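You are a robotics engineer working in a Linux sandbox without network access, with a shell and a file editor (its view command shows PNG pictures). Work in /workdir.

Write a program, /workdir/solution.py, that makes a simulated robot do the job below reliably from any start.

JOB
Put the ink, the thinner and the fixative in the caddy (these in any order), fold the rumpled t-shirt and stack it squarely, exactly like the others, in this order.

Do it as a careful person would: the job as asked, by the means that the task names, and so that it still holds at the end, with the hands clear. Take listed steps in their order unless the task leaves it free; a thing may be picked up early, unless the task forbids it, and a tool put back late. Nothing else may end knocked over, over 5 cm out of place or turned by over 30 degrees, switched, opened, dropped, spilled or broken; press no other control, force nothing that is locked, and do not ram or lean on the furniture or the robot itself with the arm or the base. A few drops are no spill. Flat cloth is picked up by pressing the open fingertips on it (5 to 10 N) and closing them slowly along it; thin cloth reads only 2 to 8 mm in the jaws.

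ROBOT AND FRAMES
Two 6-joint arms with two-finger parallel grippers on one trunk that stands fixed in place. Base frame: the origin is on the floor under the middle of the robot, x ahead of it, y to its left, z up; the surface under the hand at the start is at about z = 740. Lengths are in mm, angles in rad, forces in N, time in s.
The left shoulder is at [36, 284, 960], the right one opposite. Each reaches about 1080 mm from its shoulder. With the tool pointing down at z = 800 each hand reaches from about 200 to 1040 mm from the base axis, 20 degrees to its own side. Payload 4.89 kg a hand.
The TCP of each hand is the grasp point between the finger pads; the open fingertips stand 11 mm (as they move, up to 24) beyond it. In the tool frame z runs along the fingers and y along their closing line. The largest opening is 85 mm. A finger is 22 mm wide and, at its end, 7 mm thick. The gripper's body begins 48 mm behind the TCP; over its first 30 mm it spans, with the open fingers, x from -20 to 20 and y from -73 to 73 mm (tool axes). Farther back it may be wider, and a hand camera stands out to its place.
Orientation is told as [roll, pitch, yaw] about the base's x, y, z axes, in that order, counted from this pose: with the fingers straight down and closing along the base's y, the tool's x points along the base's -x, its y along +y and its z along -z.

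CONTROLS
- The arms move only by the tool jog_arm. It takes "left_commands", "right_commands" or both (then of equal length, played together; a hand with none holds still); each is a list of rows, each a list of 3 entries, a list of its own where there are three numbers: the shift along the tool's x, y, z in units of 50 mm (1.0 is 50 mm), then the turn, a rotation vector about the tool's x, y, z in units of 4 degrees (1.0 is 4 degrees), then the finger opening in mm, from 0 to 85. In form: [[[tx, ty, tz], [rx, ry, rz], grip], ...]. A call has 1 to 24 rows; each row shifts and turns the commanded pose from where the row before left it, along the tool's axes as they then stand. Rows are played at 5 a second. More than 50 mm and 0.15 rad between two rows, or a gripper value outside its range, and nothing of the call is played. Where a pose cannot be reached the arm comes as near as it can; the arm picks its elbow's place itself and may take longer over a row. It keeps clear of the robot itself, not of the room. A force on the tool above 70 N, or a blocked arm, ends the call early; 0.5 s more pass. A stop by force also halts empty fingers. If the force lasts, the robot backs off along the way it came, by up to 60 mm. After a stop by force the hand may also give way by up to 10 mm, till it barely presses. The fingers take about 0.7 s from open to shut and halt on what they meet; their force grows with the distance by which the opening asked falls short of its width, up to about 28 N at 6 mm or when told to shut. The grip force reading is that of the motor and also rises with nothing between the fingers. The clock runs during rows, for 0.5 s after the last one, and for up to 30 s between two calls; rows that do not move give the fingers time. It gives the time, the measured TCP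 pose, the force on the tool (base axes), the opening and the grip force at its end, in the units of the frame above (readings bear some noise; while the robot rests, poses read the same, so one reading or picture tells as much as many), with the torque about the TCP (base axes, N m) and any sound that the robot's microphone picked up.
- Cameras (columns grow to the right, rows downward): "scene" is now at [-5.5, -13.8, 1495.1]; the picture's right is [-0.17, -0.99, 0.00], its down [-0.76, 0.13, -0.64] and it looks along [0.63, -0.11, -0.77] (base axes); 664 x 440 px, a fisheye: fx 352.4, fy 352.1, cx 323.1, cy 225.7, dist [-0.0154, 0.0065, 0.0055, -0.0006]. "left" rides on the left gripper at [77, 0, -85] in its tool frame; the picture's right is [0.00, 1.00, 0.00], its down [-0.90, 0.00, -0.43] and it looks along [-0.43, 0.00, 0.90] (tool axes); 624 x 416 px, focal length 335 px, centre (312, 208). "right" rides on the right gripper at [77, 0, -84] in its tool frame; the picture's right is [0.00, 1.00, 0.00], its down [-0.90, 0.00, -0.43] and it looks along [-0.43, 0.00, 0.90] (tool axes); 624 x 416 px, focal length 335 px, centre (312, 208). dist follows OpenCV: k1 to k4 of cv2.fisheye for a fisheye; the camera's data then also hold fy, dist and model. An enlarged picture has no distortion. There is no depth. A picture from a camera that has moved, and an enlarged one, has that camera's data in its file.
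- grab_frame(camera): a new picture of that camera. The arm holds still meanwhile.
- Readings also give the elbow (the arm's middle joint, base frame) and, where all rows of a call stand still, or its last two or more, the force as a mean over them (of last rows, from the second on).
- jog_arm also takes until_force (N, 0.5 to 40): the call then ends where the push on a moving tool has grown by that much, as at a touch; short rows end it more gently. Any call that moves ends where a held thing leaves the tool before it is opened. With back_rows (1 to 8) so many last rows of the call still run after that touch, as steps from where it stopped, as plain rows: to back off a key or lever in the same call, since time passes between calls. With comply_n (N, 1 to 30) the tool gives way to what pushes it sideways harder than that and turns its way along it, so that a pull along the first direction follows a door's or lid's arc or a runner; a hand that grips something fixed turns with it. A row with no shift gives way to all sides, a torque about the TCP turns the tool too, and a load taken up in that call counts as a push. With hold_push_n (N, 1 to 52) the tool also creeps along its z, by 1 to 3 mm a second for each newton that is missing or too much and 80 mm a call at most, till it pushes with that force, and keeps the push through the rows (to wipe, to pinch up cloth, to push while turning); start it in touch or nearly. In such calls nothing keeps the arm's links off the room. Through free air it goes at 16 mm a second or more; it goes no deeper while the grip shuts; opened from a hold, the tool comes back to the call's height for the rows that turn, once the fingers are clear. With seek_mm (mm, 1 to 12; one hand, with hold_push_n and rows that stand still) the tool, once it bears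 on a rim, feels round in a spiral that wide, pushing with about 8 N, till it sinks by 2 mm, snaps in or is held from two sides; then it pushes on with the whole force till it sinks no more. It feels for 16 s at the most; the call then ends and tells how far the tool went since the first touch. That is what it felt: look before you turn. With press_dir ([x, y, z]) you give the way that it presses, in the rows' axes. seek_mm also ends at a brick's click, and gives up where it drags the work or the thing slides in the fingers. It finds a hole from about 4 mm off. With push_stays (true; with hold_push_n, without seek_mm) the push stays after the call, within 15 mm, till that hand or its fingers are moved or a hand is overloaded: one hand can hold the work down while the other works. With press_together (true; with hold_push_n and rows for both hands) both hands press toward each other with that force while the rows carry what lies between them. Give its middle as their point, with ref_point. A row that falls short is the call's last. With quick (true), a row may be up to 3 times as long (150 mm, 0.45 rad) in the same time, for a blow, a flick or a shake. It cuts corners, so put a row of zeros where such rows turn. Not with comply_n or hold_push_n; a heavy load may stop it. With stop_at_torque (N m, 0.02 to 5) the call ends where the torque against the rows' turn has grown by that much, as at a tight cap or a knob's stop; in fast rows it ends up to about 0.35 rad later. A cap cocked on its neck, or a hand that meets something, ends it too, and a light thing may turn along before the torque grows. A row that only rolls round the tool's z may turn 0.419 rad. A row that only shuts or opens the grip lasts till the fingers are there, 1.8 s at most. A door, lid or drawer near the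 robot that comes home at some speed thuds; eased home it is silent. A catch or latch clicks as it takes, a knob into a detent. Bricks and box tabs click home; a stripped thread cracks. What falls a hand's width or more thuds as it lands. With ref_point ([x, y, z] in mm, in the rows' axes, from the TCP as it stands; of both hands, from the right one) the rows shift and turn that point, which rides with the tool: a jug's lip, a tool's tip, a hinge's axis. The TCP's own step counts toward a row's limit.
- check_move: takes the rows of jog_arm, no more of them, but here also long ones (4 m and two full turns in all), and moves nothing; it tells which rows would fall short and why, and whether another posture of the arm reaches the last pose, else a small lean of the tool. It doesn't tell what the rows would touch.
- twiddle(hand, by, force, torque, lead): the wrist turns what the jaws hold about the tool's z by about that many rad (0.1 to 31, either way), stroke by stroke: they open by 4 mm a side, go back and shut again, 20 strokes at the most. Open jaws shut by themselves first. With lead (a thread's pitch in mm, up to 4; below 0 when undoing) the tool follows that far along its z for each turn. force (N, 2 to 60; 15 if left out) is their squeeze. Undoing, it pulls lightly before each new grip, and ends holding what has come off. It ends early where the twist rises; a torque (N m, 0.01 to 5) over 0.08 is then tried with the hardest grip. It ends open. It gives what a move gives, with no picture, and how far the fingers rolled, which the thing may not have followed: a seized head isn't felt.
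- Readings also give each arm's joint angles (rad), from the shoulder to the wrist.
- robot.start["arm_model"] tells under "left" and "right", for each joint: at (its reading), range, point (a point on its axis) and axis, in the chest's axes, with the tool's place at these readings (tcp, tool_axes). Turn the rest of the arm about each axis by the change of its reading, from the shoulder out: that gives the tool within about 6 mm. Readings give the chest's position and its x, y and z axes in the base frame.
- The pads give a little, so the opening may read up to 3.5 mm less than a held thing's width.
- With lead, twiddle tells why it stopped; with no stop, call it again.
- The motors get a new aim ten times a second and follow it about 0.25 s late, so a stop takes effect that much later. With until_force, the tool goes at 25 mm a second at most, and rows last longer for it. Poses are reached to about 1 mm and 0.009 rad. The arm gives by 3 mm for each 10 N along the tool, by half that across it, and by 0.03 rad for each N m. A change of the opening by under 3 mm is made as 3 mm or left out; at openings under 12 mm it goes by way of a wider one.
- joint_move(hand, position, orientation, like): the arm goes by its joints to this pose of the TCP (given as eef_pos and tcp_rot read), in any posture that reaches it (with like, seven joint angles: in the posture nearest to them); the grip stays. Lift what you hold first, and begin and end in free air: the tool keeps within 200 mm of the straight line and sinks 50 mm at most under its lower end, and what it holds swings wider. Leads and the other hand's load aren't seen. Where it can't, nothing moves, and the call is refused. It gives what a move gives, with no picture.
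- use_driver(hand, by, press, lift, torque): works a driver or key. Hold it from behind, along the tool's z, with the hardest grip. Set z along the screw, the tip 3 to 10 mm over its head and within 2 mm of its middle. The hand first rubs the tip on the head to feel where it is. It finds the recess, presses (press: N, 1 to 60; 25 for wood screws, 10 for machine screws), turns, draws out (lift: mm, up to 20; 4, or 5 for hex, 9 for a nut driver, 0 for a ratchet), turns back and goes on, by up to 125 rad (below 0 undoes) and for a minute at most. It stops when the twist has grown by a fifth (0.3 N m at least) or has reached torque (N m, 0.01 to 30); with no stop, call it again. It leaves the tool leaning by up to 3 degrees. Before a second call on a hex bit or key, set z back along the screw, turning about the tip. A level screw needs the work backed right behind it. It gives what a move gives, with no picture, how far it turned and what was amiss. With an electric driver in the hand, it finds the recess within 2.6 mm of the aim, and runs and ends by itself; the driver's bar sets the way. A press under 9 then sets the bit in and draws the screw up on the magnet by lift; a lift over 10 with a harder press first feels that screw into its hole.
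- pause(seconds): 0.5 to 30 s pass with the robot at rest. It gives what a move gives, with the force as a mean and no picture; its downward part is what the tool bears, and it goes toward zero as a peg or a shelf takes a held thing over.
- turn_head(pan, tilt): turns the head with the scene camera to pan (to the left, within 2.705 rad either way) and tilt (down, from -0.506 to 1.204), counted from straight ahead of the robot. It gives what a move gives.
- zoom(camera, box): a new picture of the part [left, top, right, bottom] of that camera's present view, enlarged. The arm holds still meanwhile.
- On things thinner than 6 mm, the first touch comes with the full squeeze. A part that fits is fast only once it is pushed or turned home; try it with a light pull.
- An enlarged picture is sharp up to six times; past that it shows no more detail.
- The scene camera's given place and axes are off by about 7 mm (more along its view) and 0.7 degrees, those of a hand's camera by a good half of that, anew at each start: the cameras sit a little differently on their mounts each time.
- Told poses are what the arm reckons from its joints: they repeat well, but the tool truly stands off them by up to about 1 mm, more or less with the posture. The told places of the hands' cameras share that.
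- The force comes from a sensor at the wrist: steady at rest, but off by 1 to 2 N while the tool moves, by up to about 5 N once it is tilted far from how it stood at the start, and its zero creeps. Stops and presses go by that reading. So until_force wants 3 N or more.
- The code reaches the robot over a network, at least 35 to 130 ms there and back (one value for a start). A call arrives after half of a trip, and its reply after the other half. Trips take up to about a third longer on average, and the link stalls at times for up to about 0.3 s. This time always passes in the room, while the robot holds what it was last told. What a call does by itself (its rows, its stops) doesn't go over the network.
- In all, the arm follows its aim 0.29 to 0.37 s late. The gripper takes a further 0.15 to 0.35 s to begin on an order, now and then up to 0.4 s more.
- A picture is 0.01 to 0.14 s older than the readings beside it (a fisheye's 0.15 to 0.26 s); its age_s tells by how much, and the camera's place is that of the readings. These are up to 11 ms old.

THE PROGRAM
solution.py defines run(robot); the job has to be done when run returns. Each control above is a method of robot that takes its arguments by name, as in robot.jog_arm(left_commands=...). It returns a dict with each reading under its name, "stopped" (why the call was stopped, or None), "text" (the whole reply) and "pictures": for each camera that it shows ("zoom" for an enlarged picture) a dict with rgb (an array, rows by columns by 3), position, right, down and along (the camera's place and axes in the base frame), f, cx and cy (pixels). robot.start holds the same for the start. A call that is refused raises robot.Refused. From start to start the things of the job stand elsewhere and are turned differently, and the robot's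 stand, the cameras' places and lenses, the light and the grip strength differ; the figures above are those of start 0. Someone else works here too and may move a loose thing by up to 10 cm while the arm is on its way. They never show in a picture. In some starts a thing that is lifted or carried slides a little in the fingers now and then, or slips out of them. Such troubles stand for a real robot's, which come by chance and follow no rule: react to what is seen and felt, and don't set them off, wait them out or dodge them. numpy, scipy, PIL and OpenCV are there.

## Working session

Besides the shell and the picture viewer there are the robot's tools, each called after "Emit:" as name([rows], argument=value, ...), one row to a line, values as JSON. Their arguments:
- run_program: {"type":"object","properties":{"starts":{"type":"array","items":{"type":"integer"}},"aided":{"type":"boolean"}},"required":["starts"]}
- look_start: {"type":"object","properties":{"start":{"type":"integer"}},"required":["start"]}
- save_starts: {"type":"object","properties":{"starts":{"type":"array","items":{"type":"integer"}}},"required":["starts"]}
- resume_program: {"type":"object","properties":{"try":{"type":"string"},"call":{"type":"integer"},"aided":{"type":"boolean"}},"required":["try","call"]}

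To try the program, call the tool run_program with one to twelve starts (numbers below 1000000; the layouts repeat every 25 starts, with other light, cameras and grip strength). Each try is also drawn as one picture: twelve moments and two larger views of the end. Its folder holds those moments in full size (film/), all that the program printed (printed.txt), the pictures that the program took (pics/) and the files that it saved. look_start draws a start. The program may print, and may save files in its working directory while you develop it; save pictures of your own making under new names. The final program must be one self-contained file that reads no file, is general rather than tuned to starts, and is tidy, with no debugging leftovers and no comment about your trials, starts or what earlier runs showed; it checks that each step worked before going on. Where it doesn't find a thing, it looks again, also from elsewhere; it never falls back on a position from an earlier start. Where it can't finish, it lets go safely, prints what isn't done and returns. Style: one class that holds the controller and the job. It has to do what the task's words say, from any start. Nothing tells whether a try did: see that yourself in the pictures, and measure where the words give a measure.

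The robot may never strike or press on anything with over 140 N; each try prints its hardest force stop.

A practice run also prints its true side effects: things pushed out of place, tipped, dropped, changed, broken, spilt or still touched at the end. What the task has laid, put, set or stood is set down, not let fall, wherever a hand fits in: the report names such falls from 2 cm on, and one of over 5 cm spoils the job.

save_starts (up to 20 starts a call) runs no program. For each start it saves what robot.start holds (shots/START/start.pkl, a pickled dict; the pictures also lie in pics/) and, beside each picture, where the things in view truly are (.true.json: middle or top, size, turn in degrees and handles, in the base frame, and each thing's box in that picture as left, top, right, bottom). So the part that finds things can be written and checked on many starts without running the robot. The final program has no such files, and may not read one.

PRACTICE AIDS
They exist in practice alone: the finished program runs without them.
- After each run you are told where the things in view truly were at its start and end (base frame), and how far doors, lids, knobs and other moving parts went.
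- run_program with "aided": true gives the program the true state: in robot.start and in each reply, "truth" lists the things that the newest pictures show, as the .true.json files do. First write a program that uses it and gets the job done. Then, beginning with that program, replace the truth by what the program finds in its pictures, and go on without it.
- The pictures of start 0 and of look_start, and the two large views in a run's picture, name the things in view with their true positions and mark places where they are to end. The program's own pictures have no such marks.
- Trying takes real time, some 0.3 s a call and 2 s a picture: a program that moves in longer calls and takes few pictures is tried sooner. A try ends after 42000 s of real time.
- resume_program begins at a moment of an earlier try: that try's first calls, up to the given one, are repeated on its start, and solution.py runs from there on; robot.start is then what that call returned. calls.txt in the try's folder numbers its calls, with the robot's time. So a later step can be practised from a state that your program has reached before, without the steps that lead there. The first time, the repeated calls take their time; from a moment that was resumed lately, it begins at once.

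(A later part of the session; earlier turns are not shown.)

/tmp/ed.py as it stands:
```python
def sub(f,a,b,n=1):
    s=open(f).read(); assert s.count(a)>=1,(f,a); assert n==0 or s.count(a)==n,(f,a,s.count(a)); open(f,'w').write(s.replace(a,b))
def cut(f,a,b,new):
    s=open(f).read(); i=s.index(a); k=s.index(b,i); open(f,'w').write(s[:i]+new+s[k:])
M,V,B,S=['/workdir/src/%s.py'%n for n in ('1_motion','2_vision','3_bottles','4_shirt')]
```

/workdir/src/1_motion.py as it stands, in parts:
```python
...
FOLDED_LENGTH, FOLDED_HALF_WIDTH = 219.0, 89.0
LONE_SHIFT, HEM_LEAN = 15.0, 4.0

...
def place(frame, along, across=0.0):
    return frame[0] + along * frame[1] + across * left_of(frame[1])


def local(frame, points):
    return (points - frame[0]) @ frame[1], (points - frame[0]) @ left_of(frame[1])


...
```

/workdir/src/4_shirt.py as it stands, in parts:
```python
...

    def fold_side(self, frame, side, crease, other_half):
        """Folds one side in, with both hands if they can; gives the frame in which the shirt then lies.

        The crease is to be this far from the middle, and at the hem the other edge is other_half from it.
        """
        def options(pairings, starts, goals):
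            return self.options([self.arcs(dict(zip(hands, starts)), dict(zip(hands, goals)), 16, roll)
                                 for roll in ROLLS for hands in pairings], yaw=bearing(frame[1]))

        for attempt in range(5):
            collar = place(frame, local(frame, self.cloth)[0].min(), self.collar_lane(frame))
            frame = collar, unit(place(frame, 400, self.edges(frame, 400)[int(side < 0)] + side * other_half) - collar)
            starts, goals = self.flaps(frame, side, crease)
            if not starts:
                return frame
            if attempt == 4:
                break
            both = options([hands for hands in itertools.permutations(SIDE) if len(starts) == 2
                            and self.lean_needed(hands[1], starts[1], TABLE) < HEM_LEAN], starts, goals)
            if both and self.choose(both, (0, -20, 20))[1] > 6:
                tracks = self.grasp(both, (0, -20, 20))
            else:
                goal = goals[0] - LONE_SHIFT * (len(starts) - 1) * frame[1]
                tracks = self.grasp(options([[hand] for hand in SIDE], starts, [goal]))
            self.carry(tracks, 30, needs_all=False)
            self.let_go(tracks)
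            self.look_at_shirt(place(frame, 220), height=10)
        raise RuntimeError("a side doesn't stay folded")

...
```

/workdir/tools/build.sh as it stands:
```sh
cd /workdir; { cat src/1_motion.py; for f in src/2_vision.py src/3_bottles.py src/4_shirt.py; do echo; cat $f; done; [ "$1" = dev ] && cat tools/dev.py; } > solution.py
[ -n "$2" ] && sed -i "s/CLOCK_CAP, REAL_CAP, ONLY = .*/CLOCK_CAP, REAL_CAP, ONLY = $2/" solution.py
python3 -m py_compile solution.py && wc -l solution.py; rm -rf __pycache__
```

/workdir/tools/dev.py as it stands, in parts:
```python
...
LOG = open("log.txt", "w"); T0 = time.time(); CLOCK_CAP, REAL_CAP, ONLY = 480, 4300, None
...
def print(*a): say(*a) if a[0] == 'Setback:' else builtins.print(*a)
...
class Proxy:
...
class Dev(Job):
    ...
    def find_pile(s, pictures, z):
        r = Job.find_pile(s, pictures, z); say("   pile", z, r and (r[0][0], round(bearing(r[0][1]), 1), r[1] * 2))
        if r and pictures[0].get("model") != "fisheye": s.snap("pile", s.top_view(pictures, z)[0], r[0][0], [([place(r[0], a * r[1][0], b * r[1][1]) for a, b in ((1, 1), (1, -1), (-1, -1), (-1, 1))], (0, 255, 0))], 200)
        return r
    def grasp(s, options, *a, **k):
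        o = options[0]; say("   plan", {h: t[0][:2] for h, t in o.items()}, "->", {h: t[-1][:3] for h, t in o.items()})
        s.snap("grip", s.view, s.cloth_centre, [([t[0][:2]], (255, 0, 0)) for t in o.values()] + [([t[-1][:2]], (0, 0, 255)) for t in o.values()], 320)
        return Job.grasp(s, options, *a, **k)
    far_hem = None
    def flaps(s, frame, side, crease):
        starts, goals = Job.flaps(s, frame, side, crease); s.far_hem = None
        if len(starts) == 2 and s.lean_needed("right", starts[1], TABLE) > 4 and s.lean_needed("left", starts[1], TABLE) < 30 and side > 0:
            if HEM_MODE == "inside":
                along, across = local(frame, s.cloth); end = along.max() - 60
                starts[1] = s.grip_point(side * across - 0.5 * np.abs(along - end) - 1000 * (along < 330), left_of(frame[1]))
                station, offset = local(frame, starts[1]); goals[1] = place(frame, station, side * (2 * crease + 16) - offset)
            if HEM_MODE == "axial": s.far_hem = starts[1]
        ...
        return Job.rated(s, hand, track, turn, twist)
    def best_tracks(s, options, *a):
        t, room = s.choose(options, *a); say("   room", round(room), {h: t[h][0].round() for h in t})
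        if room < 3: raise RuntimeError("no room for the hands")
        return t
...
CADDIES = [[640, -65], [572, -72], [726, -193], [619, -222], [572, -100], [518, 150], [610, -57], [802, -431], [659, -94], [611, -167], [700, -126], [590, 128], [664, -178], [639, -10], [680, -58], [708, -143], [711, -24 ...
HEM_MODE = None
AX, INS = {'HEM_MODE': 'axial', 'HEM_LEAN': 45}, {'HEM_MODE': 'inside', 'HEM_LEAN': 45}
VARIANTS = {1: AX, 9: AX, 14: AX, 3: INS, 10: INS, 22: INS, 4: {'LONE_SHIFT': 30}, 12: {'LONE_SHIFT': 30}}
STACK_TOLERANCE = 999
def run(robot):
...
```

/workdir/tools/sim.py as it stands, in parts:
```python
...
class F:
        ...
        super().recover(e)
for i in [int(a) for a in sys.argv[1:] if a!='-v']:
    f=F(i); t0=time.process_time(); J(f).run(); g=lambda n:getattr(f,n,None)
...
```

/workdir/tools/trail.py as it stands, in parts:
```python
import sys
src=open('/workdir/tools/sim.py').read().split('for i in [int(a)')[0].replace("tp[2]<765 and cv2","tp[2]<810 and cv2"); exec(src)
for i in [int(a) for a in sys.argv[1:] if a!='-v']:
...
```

```bash
cd /workdir; sed -i 's/LONE_SHIFT, HEM_LEAN = 15.0, 4.0/LONE_SHIFT, HEM_LEAN = 15.0, 9.0/' src/1_motion.py; cat > tools/simdev.py <<'E'
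"""toy sim through the dev wrapper: python3 tools/simdev.py LAYOUTS"""
import sys,os
exec(open('/workdir/tools/sim.py').read().split('for i in [int(a)')[0]); os.makedirs('/tmp/sd%d'%os.getpid()); os.chdir('/tmp/sd%d'%os.getpid())
exec(open('/workdir/tools/dev.py').read()); base=dict(globals())
class JD(Dev):
    def collar_lane(s,frame): return local(frame,place(s.robot.r.lay2,-428))[1]
_j=F.jog_arm; F.jog_arm=lambda s,**k:dict(_j(s,**k),text='')
for i in map(int,sys.argv[1:]):
    keep={k:globals()[k] for k in VARIANTS.get(i,{})}; globals().update(VARIANTS.get(i,{})); LOG=open(f'log{i}.txt','w')
    f=F(i); p=Proxy(f); j=p.job=JD(p); j.run(); globals().update(keep)
    L=open(f'log{i}.txt').read().split('\n'); builtins.print(i,VARIANTS.get(i),f.st,'gap',round(f.worst))
    for a,b in zip(L,L[1:]):
        if a.startswith('   room') and 'fold_side' in b or 'SETBACK' in a: builtins.print(a.replace('array','')[:170])
E
export OMP_NUM_THREADS=1; (python3 tools/simdev.py 1 9 14 5 21 4 > /tmp/a.txt 2>&1 &  python3 tools/simdev.py 3 10 22 11 23 12 > /tmp/b.txt 2>&1; wait); cat /tmp/a.txt /tmp/b.txt
```

```text
1 {'HEM_MODE': 'axial', 'HEM_LEAN': 45} done gap 74
   room 51 {'left': ([412.,  84., 740.,   0.,  -0., -15.,   0.]), 'right': ([741.,  69., 740.,   0.,  -0., -15.,   0.])}
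   room 49 {'left': ([525., 500., 740.,   0.,   0., -15.,   0.])}
9 {'HEM_MODE': 'axial', 'HEM_LEAN': 45} done gap 66
   room 51 {'left': ([397.,  50., 740.,   0.,  -0., -25.,   0.]), 'right': ([719., -23., 740.,   0.,  -0., -25.,   0.])}
   room 36 {'left': ([580., 440., 740.,   0.,   0., -25.,   0.]), 'right': ([838., 240., 740.,  13.,  27.,  65.,   0.])}
14 {'HEM_MODE': 'axial', 'HEM_LEAN': 45} done gap 40
   room 41 {'left': ([411., 126., 740.,   0.,  -0., -15.,   0.]), 'right': ([742., 111., 740.,   0.,  -0., -15.,   0.])}
   room 49 {'left': ([523., 542., 740.,   0.,   0., -15.,   0.])}
5 None done gap 40
   room 36 {'left': ([434., 213., 740.,  -0.,  -0., -50.,   0.])}
   room 49 {'left': ([509., 637., 740.,   0.,   0., -11.,   0.])}
21 None done gap 77
   room 28 {'left': ([ 664., -100.,  740.,   -0.,   -0.,  -15.,    0.])}
   room 49 {'left': ([777., 314., 740.,   0.,   0., -16.,   0.])}
4 {'LONE_SHIFT': 30} done gap 43
   room 51 {'left': ([375.,  79., 740.,   0.,  -0., -20.,   0.]), 'right': ([704.,  35., 740.,   0.,  -0., -20.,   0.])}
   room 49 {'left': ([524., 483., 740.,   0.,   0., -20.,   0.])}
3 {'HEM_MODE': 'inside', 'HEM_LEAN': 45} done gap 32
   room 46 {'left': ([376.,  49., 740.,   0.,  -0., -30.,   0.]), 'right': ([692., -51., 740.,   0.,  -0., -30.,   0.])}
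   room 49 {'left': ([592., 422., 740.,   0.,   0., -30.,   0.]), 'right': ([791., 226., 740.,   0.,   0.,  15.,   0.])}
10 {'HEM_MODE': 'inside', 'HEM_LEAN': 45} done gap 50
   room 32 {'left': ([411., 112., 740.,   0.,  -0., -15.,   0.]), 'right': ([742.,  97., 740.,   0.,  -0., -15.,   0.])}
   room 49 {'left': ([524., 528., 740.,   0.,   0., -15.,   0.])}
22 {'HEM_MODE': 'inside', 'HEM_LEAN': 45} done gap 41
   room 31 {'left': ([398., 112., 740.,   0.,  -0., -15.,   0.]), 'right': ([728.,  97., 740.,   0.,  -0., -15.,   0.])}
   room 49 {'left': ([510., 528., 740.,   0.,   0., -15.,   0.])}
11 None done gap 40
   room 47 {'left': ([444., 203., 740.,  -0.,  -0., -10.,   0.])}
   room 49 {'left': ([525., 625., 740.,   0.,   0., -12.,   0.])}
23 None done gap 36
   room 31 {'left': ([ 628., -149.,  740.,    0.,    0.,  -30.,    0.]), 'right': ([ 958., -135.,  740.,    0.,    0.,  -10.,    0.])}
   room 49 {'left': ([704., 275., 740.,   0.,   0., -10.,   0.])}
12 {'LONE_SHIFT': 30} done gap 67
   room 50 {'left': ([375.,  52., 740.,   0.,  -0., -20.,   0.]), 'right': ([702.,   9., 740.,   0.,  -0., -20.,   0.])}
   room 49 {'left': ([524., 457., 740.,   0.,   0., -20.,   0.])}
```

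```bash
cd /workdir; cat > /tmp/e3.py <<'E'
exec(open('/tmp/ed.py').read())
D='/workdir/tools/dev.py'
cut(D,"    far_hem = None","    def best_tracks","")
cut(D,"HEM_MODE = None","STACK_TOLERANCE = 999",'''VARIANTS = {k: {'LONE_SHIFT': v} for v, ks in ((10, (2, 11, 9, 4)), (25, (5, 23, 7, 19)), (40, (21, 18, 14, 24))) for k in ks}
VARIANTS[9]['STACK_TOLERANCE'] = VARIANTS[19]['STACK_TOLERANCE'] = 0
''')
E
python3 /tmp/e3.py; python3 tools/simdev.py 4 2>&1 | tail -4; bash tools/build.sh dev '720, 7800, None'; cp solution.py runs/sol_017.py; rm -rf /tmp/src_017; cp -r src /tmp/src_017
```

```text
4 {'LONE_SHIFT': 10} done gap 43
   room 51 {'left': ([375.,  79., 740.,   0.,  -0., -20.,   0.]), 'right': ([704.,  35., 740.,   0.,  -0., -20.,   0.])}
   room 49 {'left': ([524., 483., 740.,   0.,   0., -20.,   0.])}
1425 solution.py
```

Emit:
run_program(starts=[177,186,184,179,180,198,182,194,196,193,189,199], aided=true)

```text
start 177: the program ran to its end; ended at 308 s after 174 calls; force stops 0; side effects: shirt is still touched; picture: runs/017_start177/film.png
truly, at the start (base frame, mm): ink middle [734.0, 31.0, 777.0], turned -128.0 degrees; paint caddy top [726.0, -193.0, 744.0], turned 44.0 degrees; thinner middle [661.0, -76.0, 777.0], turned -64.0 degrees; fixative middle [847.0, -31.0, 777.0], turned -96.0 degrees; painted t-shirt middle [867.0, -319.0, 772.0], its own corners (two of the hem, then the upper outer ends) [[802.0, -273.0, 741.0], [864.0, -311.0, 741.0], [844.0, -427.0, 741.0], [871.0, -224.0, 741.0]], the middle of its top edge [918.0, -388.0, 745.0], 20% lying open; folded white t-shirt middle [515.0, 27.0, 771.0], turned -132.0 degrees; folded white t-shirt middle [527.0, 23.0, 750.0], turned -135.0 degrees; caddy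 middle [726.0, -193.0, 757.0], turned 44.0 degrees
truly, at the end (base frame, mm): ink middle [764.0, -159.0, 781.0], turned -128.0 degrees; paint caddy top [726.0, -193.0, 744.0], turned 43.0 degrees; thinner middle [692.0, -226.0, 781.0], turned -63.0 degrees; fixative middle [727.0, -191.0, 781.0], turned -95.0 degrees; painted t-shirt middle [847.0, 172.0, 749.0], its own corners (two of the hem, then the upper outer ends) [[1016.0, 173.0, 771.0], [988.0, 87.0, 755.0], [772.0, 248.0, 753.0], [751.0, 174.0, 754.0]], the middle of its top edge [664.0, 242.0, 742.0], 49% lying open; folded white t-shirt middle [527.0, 23.0, 750.0], turned -135.0 degrees; folded white t-shirt middle [515.0, 27.0, 771.0], turned -132.0 degrees; caddy middle [726.0, -193.0, 757.0], turned 43.0 degrees
cut
end 308 7917

start 186: the program ran to its end; ended at 260 s after 131 calls; force stops 0; side effects: none; picture: runs/017_start186/film.png
truly, at the start (base frame, mm): ink middle [348.0, 46.0, 777.0], turned -155.0 degrees; paint caddy top [590.0, 128.0, 744.0], turned -38.0 degrees; thinner middle [402.0, 96.0, 777.0], turned 166.0 degrees; fixative middle [436.0, 5.0, 777.0], turned -1.0 degrees; painted t-shirt middle [816.0, -136.0, 772.0], its own corners (two of the hem, then the upper outer ends) [[739.0, -118.0, 741.0], [811.0, -130.0, 741.0], [836.0, -244.0, 741.0], [785.0, -47.0, 741.0]], the middle of its top edge [891.0, -181.0, 745.0], 21% lying open; caddy middle [590.0, 128.0, 757.0], turned -38.0 degrees; folded white t-shirt middle [387.0, -160.0, 771.0], turned -91.0 degrees; folded white t-shirt middle [397.0, -158.0, 750.0], turned -94.0 degrees
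truly, at the end (base frame, mm): ink middle [552.0, 166.0, 781.0], turned -156.0 degrees; thinner middle [638.0, 97.0, 781.0], turned -135.0 degrees; fixative middle [591.0, 134.0, 781.0], turned 0.0 degrees; painted t-shirt middle [486.0, 398.0, 753.0], its own corners (two of the hem, then the upper outer ends) [[413.0, 468.0, 774.0], [387.0, 343.0, 760.0], [470.0, 422.0, 747.0], [491.0, 377.0, 752.0]], the middle of its top edge [381.0, 400.0, 742.0], 27% lying open; caddy middle [590.0, 128.0, 757.0], turned -38.0 degrees
cut
end 260 7891

start 184: the program ran to its end; ended at 270 s after 142 calls; force stops 0; side effects: shirt is still touched; picture: runs/017_start184/film.png
truly, at the start (base frame, mm): ink middle [403.0, -5.0, 777.0], turned -111.0 degrees; paint caddy top [611.0, -167.0, 744.0], turned -85.0 degrees; thinner middle [466.0, 9.0, 777.0], turned 33.0 degrees; fixative middle [689.0, 116.0, 777.0], turned -175.0 degrees; painted t-shirt middle [782.0, -73.0, 772.0], its own corners (two of the hem, then the upper outer ends) [[710.0, -107.0, 741.0], [775.0, -72.0, 741.0], [865.0, -147.0, 741.0], [703.0, -22.0, 741.0]], the middle of its top edge [868.0, -63.0, 745.0], 21% lying open; caddy middle [611.0, -167.0, 757.0], turned -85.0 degrees; folded white t-shirt middle [353.0, -160.0, 771.0], turned -89.0 degrees; folded white t-shirt middle [363.0, -156.0, 750.0], turned -91.0 degrees
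truly, at the end (base frame, mm): ink middle [617.0, -166.0, 781.0], turned -112.0 degrees; thinner middle [620.0, -214.0, 781.0], turned 113.0 degrees; fixative middle [612.0, -116.0, 781.0], turned -176.0 degrees; painted t-shirt middle [525.0, 219.0, 757.0], its own corners (two of the hem, then the upper outer ends) [[494.0, 324.0, 784.0], [472.0, 194.0, 804.0], [495.0, 236.0, 746.0], [498.0, 192.0, 758.0]], the middle of its top edge [432.0, 262.0, 742.0], 25% lying open; folded white t-shirt middle [363.0, -156.0, 750.0], turned -91.0 degrees; folded white t-shirt middle [353.0, -160.0, 771.0], turned -89.0 degrees; caddy middle [611.0, -167.0, 757.0], turned -85.0 degrees
cut
end 270 8259

start 179: the program ran to its end; ended at 273 s after 143 calls; force stops 0; side effects: shirt is still touched; picture: runs/017_start179/film.png
truly, at the start (base frame, mm): ink middle [530.0, 29.0, 777.0], turned -180.0 degrees; paint caddy top [572.0, -100.0, 744.0], turned -114.0 degrees; thinner middle [681.0, 31.0, 777.0], turned -38.0 degrees; fixative middle [508.0, 90.0, 777.0], turned -139.0 degrees; painted t-shirt middle [857.0, -85.0, 772.0], its own corners (two of the hem, then the upper outer ends) [[778.0, -89.0, 741.0], [850.0, -81.0, 741.0], [906.0, -184.0, 741.0], [803.0, -7.0, 741.0]], the middle of its top edge [941.0, -108.0, 745.0], 21% lying open; caddy middle [572.0, -100.0, 757.0], turned -114.0 degrees; folded white t-shirt middle [350.0, -141.0, 771.0], turned -90.0 degrees; folded white t-shirt middle [360.0, -138.0, 750.0], turned -92.0 degrees
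truly, at the end (base frame, mm): ink middle [553.0, -147.0, 781.0], turned 166.0 degrees; paint caddy top [572.0, -100.0, 744.0], turned -114.0 degrees; thinner middle [576.0, -104.0, 781.0], turned -38.0 degrees; fixative middle [596.0, -58.0, 781.0], turned -140.0 degrees; painted t-shirt middle [493.0, 268.0, 752.0], its own corners (two of the hem, then the upper outer ends) [[420.0, 352.0, 766.0], [381.0, 261.0, 752.0], [499.0, 310.0, 747.0], [481.0, 241.0, 751.0]], the middle of its top edge [391.0, 302.0, 743.0], 25% lying open; caddy middle [572.0, -100.0, 757.0], turned -114.0 degrees; folded white t-shirt middle [360.0, -138.0, 750.0], turned -92.0 degrees; folded white t-shirt middle [350.0, -141.0, 771.0], turned -90.0 degrees
cut
end 272 8218

start 180: the program ran to its end; ended at 280 s after 142 calls; force stops 0; side effects: shirt is still touched; picture: runs/017_start180/film.png
truly, at the start (base frame, mm): ink middle [717.0, 174.0, 777.0], turned -96.0 degrees; paint caddy top [518.0, 150.0, 744.0], turned -156.0 degrees; thinner middle [662.0, 119.0, 777.0], turned -97.0 degrees; fixative middle [629.0, -90.0, 777.0], turned 145.0 degrees; painted t-shirt middle [833.0, -3.0, 772.0], its own corners (two of the hem, then the upper outer ends) [[756.0, -20.0, 741.0], [826.0, -1.0, 741.0], [898.0, -93.0, 741.0], [767.0, 64.0, 741.0]], the middle of its top edge [920.0, -12.0, 745.0], 20% lying open; caddy middle [518.0, 150.0, 757.0], turned -156.0 degrees; folded white t-shirt middle [409.0, -93.0, 771.0], turned -92.0 degrees; folded white t-shirt middle [419.0, -92.0, 750.0], turned -95.0 degrees
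truly, at the end (base frame, mm): ink middle [516.0, 151.0, 781.0], turned -98.0 degrees; paint caddy top [518.0, 150.0, 744.0], turned -156.0 degrees; thinner middle [469.0, 129.0, 781.0], turned -98.0 degrees; fixative middle [560.0, 169.0, 781.0], turned 146.0 degrees; painted t-shirt middle [564.0, 399.0, 751.0], its own corners (two of the hem, then the upper outer ends) [[762.0, 483.0, 757.0], [708.0, 245.0, 742.0], [477.0, 480.0, 760.0], [435.0, 406.0, 762.0]], the middle of its top edge [389.0, 446.0, 742.0], 50% lying open; caddy middle [518.0, 150.0, 757.0], turned -156.0 degrees
cut
end 280 7875

start 198: the program ran to its end; ended at 296 s after 155 calls; force stops 0; side effects: shirt is still touched; picture: runs/017_start198/film.png
truly, at the start (base frame, mm): ink middle [642.0, -89.0, 777.0], turned -151.0 degrees; paint caddy top [615.0, -313.0, 744.0], turned -113.0 degrees; thinner middle [861.0, -222.0, 777.0], turned 132.0 degrees; fixative middle [742.0, -217.0, 777.0], turned 123.0 degrees; painted t-shirt middle [820.0, -411.0, 772.0], its own corners (two of the hem, then the upper outer ends) [[752.0, -370.0, 741.0], [816.0, -404.0, 741.0], [803.0, -521.0, 741.0], [819.0, -317.0, 741.0]], the middle of its top edge [875.0, -478.0, 745.0], 21% lying open; folded white t-shirt middle [419.0, -150.0, 771.0], turned -134.0 degrees; folded white t-shirt middle [429.0, -155.0, 750.0], turned -136.0 degrees; caddy middle [615.0, -313.0, 757.0], turned -113.0 degrees
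truly, at the end (base frame, mm): ink middle [617.0, -310.0, 781.0], turned -150.0 degrees; paint caddy top [615.0, -313.0, 744.0], turned -113.0 degrees; thinner middle [637.0, -263.0, 781.0], turned 132.0 degrees; fixative middle [596.0, -356.0, 781.0], turned 123.0 degrees; painted t-shirt middle [758.0, 55.0, 749.0], its own corners (two of the hem, then the upper outer ends) [[929.0, 155.0, 760.0], [968.0, -8.0, 760.0], [683.0, 99.0, 752.0], [662.0, 27.0, 756.0]], the middle of its top edge [572.0, 78.0, 742.0], 51% lying open; caddy middle [615.0, -313.0, 757.0], turned -113.0 degrees; folded white t-shirt middle [419.0, -150.0, 771.0], turned -134.0 degrees
cut
end 296 7844

start 182: the program ran to its end; ended at 277 s after 142 calls; force stops 0; side effects: shirt is still touched; picture: runs/017_start182/film.png
truly, at the start (base frame, mm): ink middle [862.0, -173.0, 777.0], turned -167.0 degrees; paint caddy top [802.0, -431.0, 744.0], turned -66.0 degrees; thinner middle [674.0, -201.0, 777.0], turned -98.0 degrees; fixative middle [741.0, -113.0, 777.0], turned 41.0 degrees; painted t-shirt middle [973.0, -375.0, 772.0], its own corners (two of the hem, then the upper outer ends) [[894.0, -372.0, 741.0], [967.0, -370.0, 741.0], [1014.0, -477.0, 741.0], [925.0, -293.0, 741.0]], the middle of its top edge [1054.0, -404.0, 745.0], 20% lying open; folded white t-shirt middle [492.0, -386.0, 771.0], turned -87.0 degrees; folded white t-shirt middle [502.0, -380.0, 750.0], turned -90.0 degrees
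truly, at the end (base frame, mm): ink middle [796.0, -426.0, 781.0], turned -168.0 degrees; thinner middle [815.0, -473.0, 781.0], turned -97.0 degrees; fixative middle [776.0, -382.0, 781.0], turned 40.0 degrees; painted t-shirt middle [598.0, 143.0, 755.0], its own corners (two of the hem, then the upper outer ends) [[578.0, 212.0, 786.0], [531.0, 137.0, 795.0], [603.0, 170.0, 757.0], [547.0, 129.0, 751.0]], the middle of its top edge [502.0, 193.0, 742.0], 26% lying open
cut
end 277 8201

start 194: the program ran to its end; ended at 294 s after 165 calls; force stops 0; side effects: shirt is still touched; picture: runs/017_start194/film.png
truly, at the start (base frame, mm): ink middle [641.0, -100.0, 777.0], turned 89.0 degrees; paint caddy top [696.0, -239.0, 744.0], turned -98.0 degrees; thinner middle [669.0, 27.0, 777.0], turned 145.0 degrees; fixative middle [478.0, 21.0, 777.0], turned 135.0 degrees; painted t-shirt middle [870.0, -180.0, 772.0], its own corners (two of the hem, then the upper outer ends) [[792.0, -167.0, 741.0], [864.0, -175.0, 741.0], [896.0, -288.0, 741.0], [834.0, -93.0, 741.0]], the middle of its top edge [946.0, -221.0, 745.0], 21% lying open; caddy middle [696.0, -239.0, 757.0], turned -98.0 degrees; folded white t-shirt middle [392.0, -210.0, 771.0], turned -90.0 degrees; folded white t-shirt middle [402.0, -207.0, 750.0], turned -93.0 degrees
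truly, at the end (base frame, mm): ink middle [687.0, -281.0, 781.0], turned 89.0 degrees; paint caddy top [696.0, -239.0, 744.0], turned -98.0 degrees; thinner middle [694.0, -233.0, 781.0], turned 145.0 degrees; fixative middle [701.0, -185.0, 781.0], turned 134.0 degrees; painted t-shirt middle [550.0, 180.0, 748.0], its own corners (two of the hem, then the upper outer ends) [[768.0, 179.0, 745.0], [718.0, 44.0, 762.0], [490.0, 247.0, 747.0], [449.0, 231.0, 767.0]], the middle of its top edge [376.0, 270.0, 742.0], 54% lying open; caddy middle [696.0, -239.0, 757.0], turned -98.0 degrees; folded white t-shirt middle [402.0, -207.0, 750.0], turned -93.0 degrees; folded white t-shirt middle [392.0, -210.0, 771.0], turned -90.0 degrees
cut
end 294 7933

start 196: the program ran to its end; ended at 280 s after 155 calls; force stops 0; side effects: shirt is still touched; picture: runs/017_start196/film.png
truly, at the start (base frame, mm): ink middle [713.0, -131.0, 777.0], turned -23.0 degrees; paint caddy top [666.0, -289.0, 744.0], turned -105.0 degrees; thinner middle [888.0, -80.0, 777.0], turned -55.0 degrees; fixative middle [737.0, 57.0, 777.0], turned 138.0 degrees; painted t-shirt middle [887.0, -342.0, 772.0], its own corners (two of the hem, then the upper outer ends) [[820.0, -300.0, 741.0], [884.0, -335.0, 741.0], [871.0, -451.0, 741.0], [887.0, -248.0, 741.0]], the middle of its top edge [943.0, -408.0, 745.0], 20% lying open; caddy middle [666.0, -289.0, 757.0], turned -105.0 degrees; folded white t-shirt middle [486.0, -82.0, 771.0], turned -133.0 degrees; folded white t-shirt middle [497.0, -85.0, 750.0], turned -135.0 degrees
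truly, at the end (base frame, mm): ink middle [654.0, -334.0, 781.0], turned -24.0 degrees; paint caddy top [666.0, -288.0, 744.0], turned -105.0 degrees; thinner middle [669.0, -284.0, 781.0], turned -55.0 degrees; fixative middle [681.0, -238.0, 781.0], turned 138.0 degrees; painted t-shirt middle [741.0, 82.0, 754.0], its own corners (two of the hem, then the upper outer ends) [[672.0, 179.0, 777.0], [712.0, 34.0, 756.0], [669.0, 118.0, 753.0], [690.0, 67.0, 756.0]], the middle of its top edge [619.0, 106.0, 742.0], 32% lying open; folded white t-shirt middle [497.0, -85.0, 750.0], turned -135.0 degrees; folded white t-shirt middle [486.0, -82.0, 771.0], turned -133.0 degrees; caddy middle [666.0, -288.0, 757.0], turned -105.0 degrees
cut
end 280 7800

start 193: the program ran to its end; ended at 284 s after 143 calls; force stops 0; side effects: shirt is still touched; picture: runs/017_start193/film.png
truly, at the start (base frame, mm): ink middle [467.0, 203.0, 777.0], turned -47.0 degrees; paint caddy top [584.0, -51.0, 744.0], turned -86.0 degrees; thinner middle [528.0, 262.0, 777.0], turned 135.0 degrees; fixative middle [686.0, 151.0, 777.0], turned -36.0 degrees; painted t-shirt middle [851.0, 35.0, 772.0], its own corners (two of the hem, then the upper outer ends) [[775.0, 12.0, 741.0], [843.0, 37.0, 741.0], [921.0, -50.0, 741.0], [780.0, 97.0, 741.0]], the middle of its top edge [937.0, 32.0, 745.0], 21% lying open; caddy middle [584.0, -51.0, 757.0], turned -86.0 degrees; folded white t-shirt middle [336.0, 19.0, 771.0], turned -89.0 degrees; folded white t-shirt middle [346.0, 23.0, 750.0], turned -91.0 degrees
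truly, at the end (base frame, mm): thinner middle [583.0, -7.0, 781.0], turned 136.0 degrees; painted t-shirt middle [533.0, 363.0, 752.0], its own corners (two of the hem, then the upper outer ends) [[500.0, 480.0, 758.0], [421.0, 372.0, 750.0], [535.0, 409.0, 755.0], [506.0, 364.0, 757.0]], the middle of its top edge [432.0, 391.0, 742.0], 24% lying open; caddy middle [584.0, -51.0, 757.0], turned -86.0 degrees; folded white t-shirt middle [346.0, 23.0, 750.0], turned -91.0 degrees; folded white t-shirt middle [336.0, 19.0, 771.0], turned -89.0 degrees
cut
end 284 8154

start 189: the program ran to its end; ended at 263 s after 131 calls; force stops 0; side effects: none; picture: runs/017_start189/film.png
truly, at the start (base frame, mm): ink middle [670.0, 179.0, 777.0], turned 12.0 degrees; paint caddy top [680.0, -59.0, 744.0], turned 94.0 degrees; thinner middle [619.0, -273.0, 777.0], turned 4.0 degrees; fixative middle [576.0, 1.0, 777.0], turned 172.0 degrees; painted t-shirt middle [909.0, -135.0, 772.0], its own corners (two of the hem, then the upper outer ends) [[831.0, -148.0, 741.0], [902.0, -132.0, 741.0], [968.0, -229.0, 741.0], [847.0, -64.0, 741.0]], the middle of its top edge [994.0, -150.0, 745.0], 21% lying open; caddy middle [680.0, -59.0, 757.0], turned 94.0 degrees; folded white t-shirt middle [385.0, -174.0, 771.0], turned -88.0 degrees
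truly, at the end (base frame, mm): ink middle [684.0, -66.0, 781.0], turned 13.0 degrees; paint caddy top [680.0, -59.0, 744.0], turned 94.0 degrees; thinner middle [681.0, -9.0, 781.0], turned 5.0 degrees; fixative middle [687.0, -109.0, 781.0], turned 171.0 degrees; painted t-shirt middle [491.0, 331.0, 754.0], its own corners (two of the hem, then the upper outer ends) [[417.0, 401.0, 753.0], [376.0, 341.0, 751.0], [511.0, 367.0, 747.0], [455.0, 330.0, 752.0]], the middle of its top edge [387.0, 346.0, 742.0], 27% lying open; folded white t-shirt middle [385.0, -174.0, 771.0], turned -88.0 degrees; folded white t-shirt middle [395.0, -170.0, 750.0], turned -91.0 degrees
cut
end 263 7841

start 199: the program ran to its end; ended at 306 s after 173 calls; force stops 0; side effects: shirt is still touched; picture: runs/017_start199/film.png
truly, at the start (base frame, mm): ink middle [609.0, -1.0, 777.0], turned 27.0 degrees; paint caddy top [589.0, -154.0, 744.0], turned -83.0 degrees; thinner middle [428.0, 110.0, 777.0], turned 37.0 degrees; fixative middle [490.0, 56.0, 777.0], turned -159.0 degrees; painted t-shirt middle [828.0, -156.0, 772.0], its own corners (two of the hem, then the upper outer ends) [[749.0, -150.0, 741.0], [822.0, -151.0, 741.0], [864.0, -260.0, 741.0], [784.0, -72.0, 741.0]], the middle of its top edge [908.0, -189.0, 745.0], 20% lying open; caddy middle [589.0, -154.0, 757.0], turned -83.0 degrees; folded white t-shirt middle [343.0, -136.0, 771.0], turned -86.0 degrees; folded white t-shirt middle [355.0, -130.0, 750.0], turned -89.0 degrees
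truly, at the end (base frame, mm): ink middle [595.0, -202.0, 781.0], turned 28.0 degrees; paint caddy top [589.0, -154.0, 744.0], turned -83.0 degrees; thinner middle [583.0, -104.0, 781.0], turned 38.0 degrees; fixative middle [588.0, -153.0, 781.0], turned -158.0 degrees; painted t-shirt middle [537.0, 215.0, 748.0], its own corners (two of the hem, then the upper outer ends) [[755.0, 246.0, 746.0], [722.0, 104.0, 766.0], [466.0, 287.0, 746.0], [404.0, 240.0, 764.0]], the middle of its top edge [355.0, 285.0, 742.0], 55% lying open; caddy middle [589.0, -154.0, 757.0], turned -83.0 degrees; folded white t-shirt middle [355.0, -130.0, 750.0], turned -89.0 degrees; folded white t-shirt middle [343.0, -136.0, 771.0], turned -86.0 degrees
cut
end 306 7848
```

```bash
cd /workdir; python3 tools/stages.py 017 s1 0.5 177 186 184 179 2>&1 | tail -3; python3 tools/stages.py 017 s2 0.5 180 198 182 194 | tail -3; python3 tools/stages.py 017 s3 0.5 196 193 189 199 | tail -3; grep -h "SETBACK" runs/017_*/log.txt | cut -c1-150; cat tools/stages.py
```

```text
"""stages.py PRE OUT SCALE starts : fold stages in the shirt's frame (from the last flat_frame on)"""
import sys,os; exec(open('/workdir/tools/vt.py').read())
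pre,out,s=sys.argv[1],sys.argv[2],float(sys.argv[3]); rows=[]
def fine(j,P,fr,a,b,z):
    Q=place(fr,a[:,None,None],b[None,:,None]); Q=np.dstack([Q,np.full(Q.shape[:2],z)]); im=np.zeros(Q.shape,np.float32); best=np.full(Q.shape[:2],1e9)
    for p in P:
        c,r,_=j.project(p,Q); ok=cv2.remap(p['free'],c,r,cv2.INTER_NEAREST)>0; d=np.where(ok,length(Q[...,:2]-p['position'][:2]),1e9); t=d<best; im[t]=cv2.remap(np.float32(p['rgb']),c,r,cv2.INTER_CUBIC)[t]; best=np.minimum(best,d)
    return u8(im*200/np.percentile(im,95))
for st in sys.argv[4:]:
    st,*k=st.split(':'); run=f'{pre}_start{st}'; j,T=setup(run); n=0; fl=[]
    for l in open(f'/workdir/runs/{run}/log.txt'):
        if l[0].isdigit(): n=int(l.split()[0])
        if l.startswith('   flat_frame (('): fl.append((n,[float(x) for x in re.findall(r'-?\d+\.?\d*',l)]))
    n0,_=fl[int(k[0]) if k else -1]; L=[x for x in looks(run) if x[0]>=n0][:8]; row=[]
    for i,(n,F) in enumerate(L):
        P=[getpic(j,f) for f in F]; j.find_cloth(P,746)
        if i==0: fr=j.flat_frame(j.find_hem(None))
        w=250 if i<int(os.environ.get("WIDE",4)) else 140; a=np.arange(470,-25,-s); b=np.arange(w,-w,-s); im=fine(j,P,fr,a,b,746 if i<4 else 756)
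        for y,c in ((0,(255,255,0)),(92,(0,255,0)),(-92,(0,255,0))):
            x=int((w-y)/s); im[::4,x]=c
        for y in (0,223): im[int((470-y)/s),::4]=(0,255,0)
        cv2.putText(im,f'{st}:{n}',(3,12),0,.45,(255,255,0)); row.append(im)
    rows.append(np.hstack(row))
sheet(out,rows,1)
```

```bash
cd /workdir; export WIDE=2; python3 tools/stages.py 017 s1 1.0 177 186 184 179 2>&1 | tail -3; python3 tools/stages.py 017 s2 1.0 180 198 182 194 | tail -3; python3 tools/stages.py 017 s3 1.0 196 193 189 199 | tail -3; python3 -c "
import cv2
for n in '123': print(cv2.imread(f'view/s{n}.png').shape)"
```

```text
(1980, 1840, 3)
(1980, 2120, 3)
(1980, 2120, 3)
```

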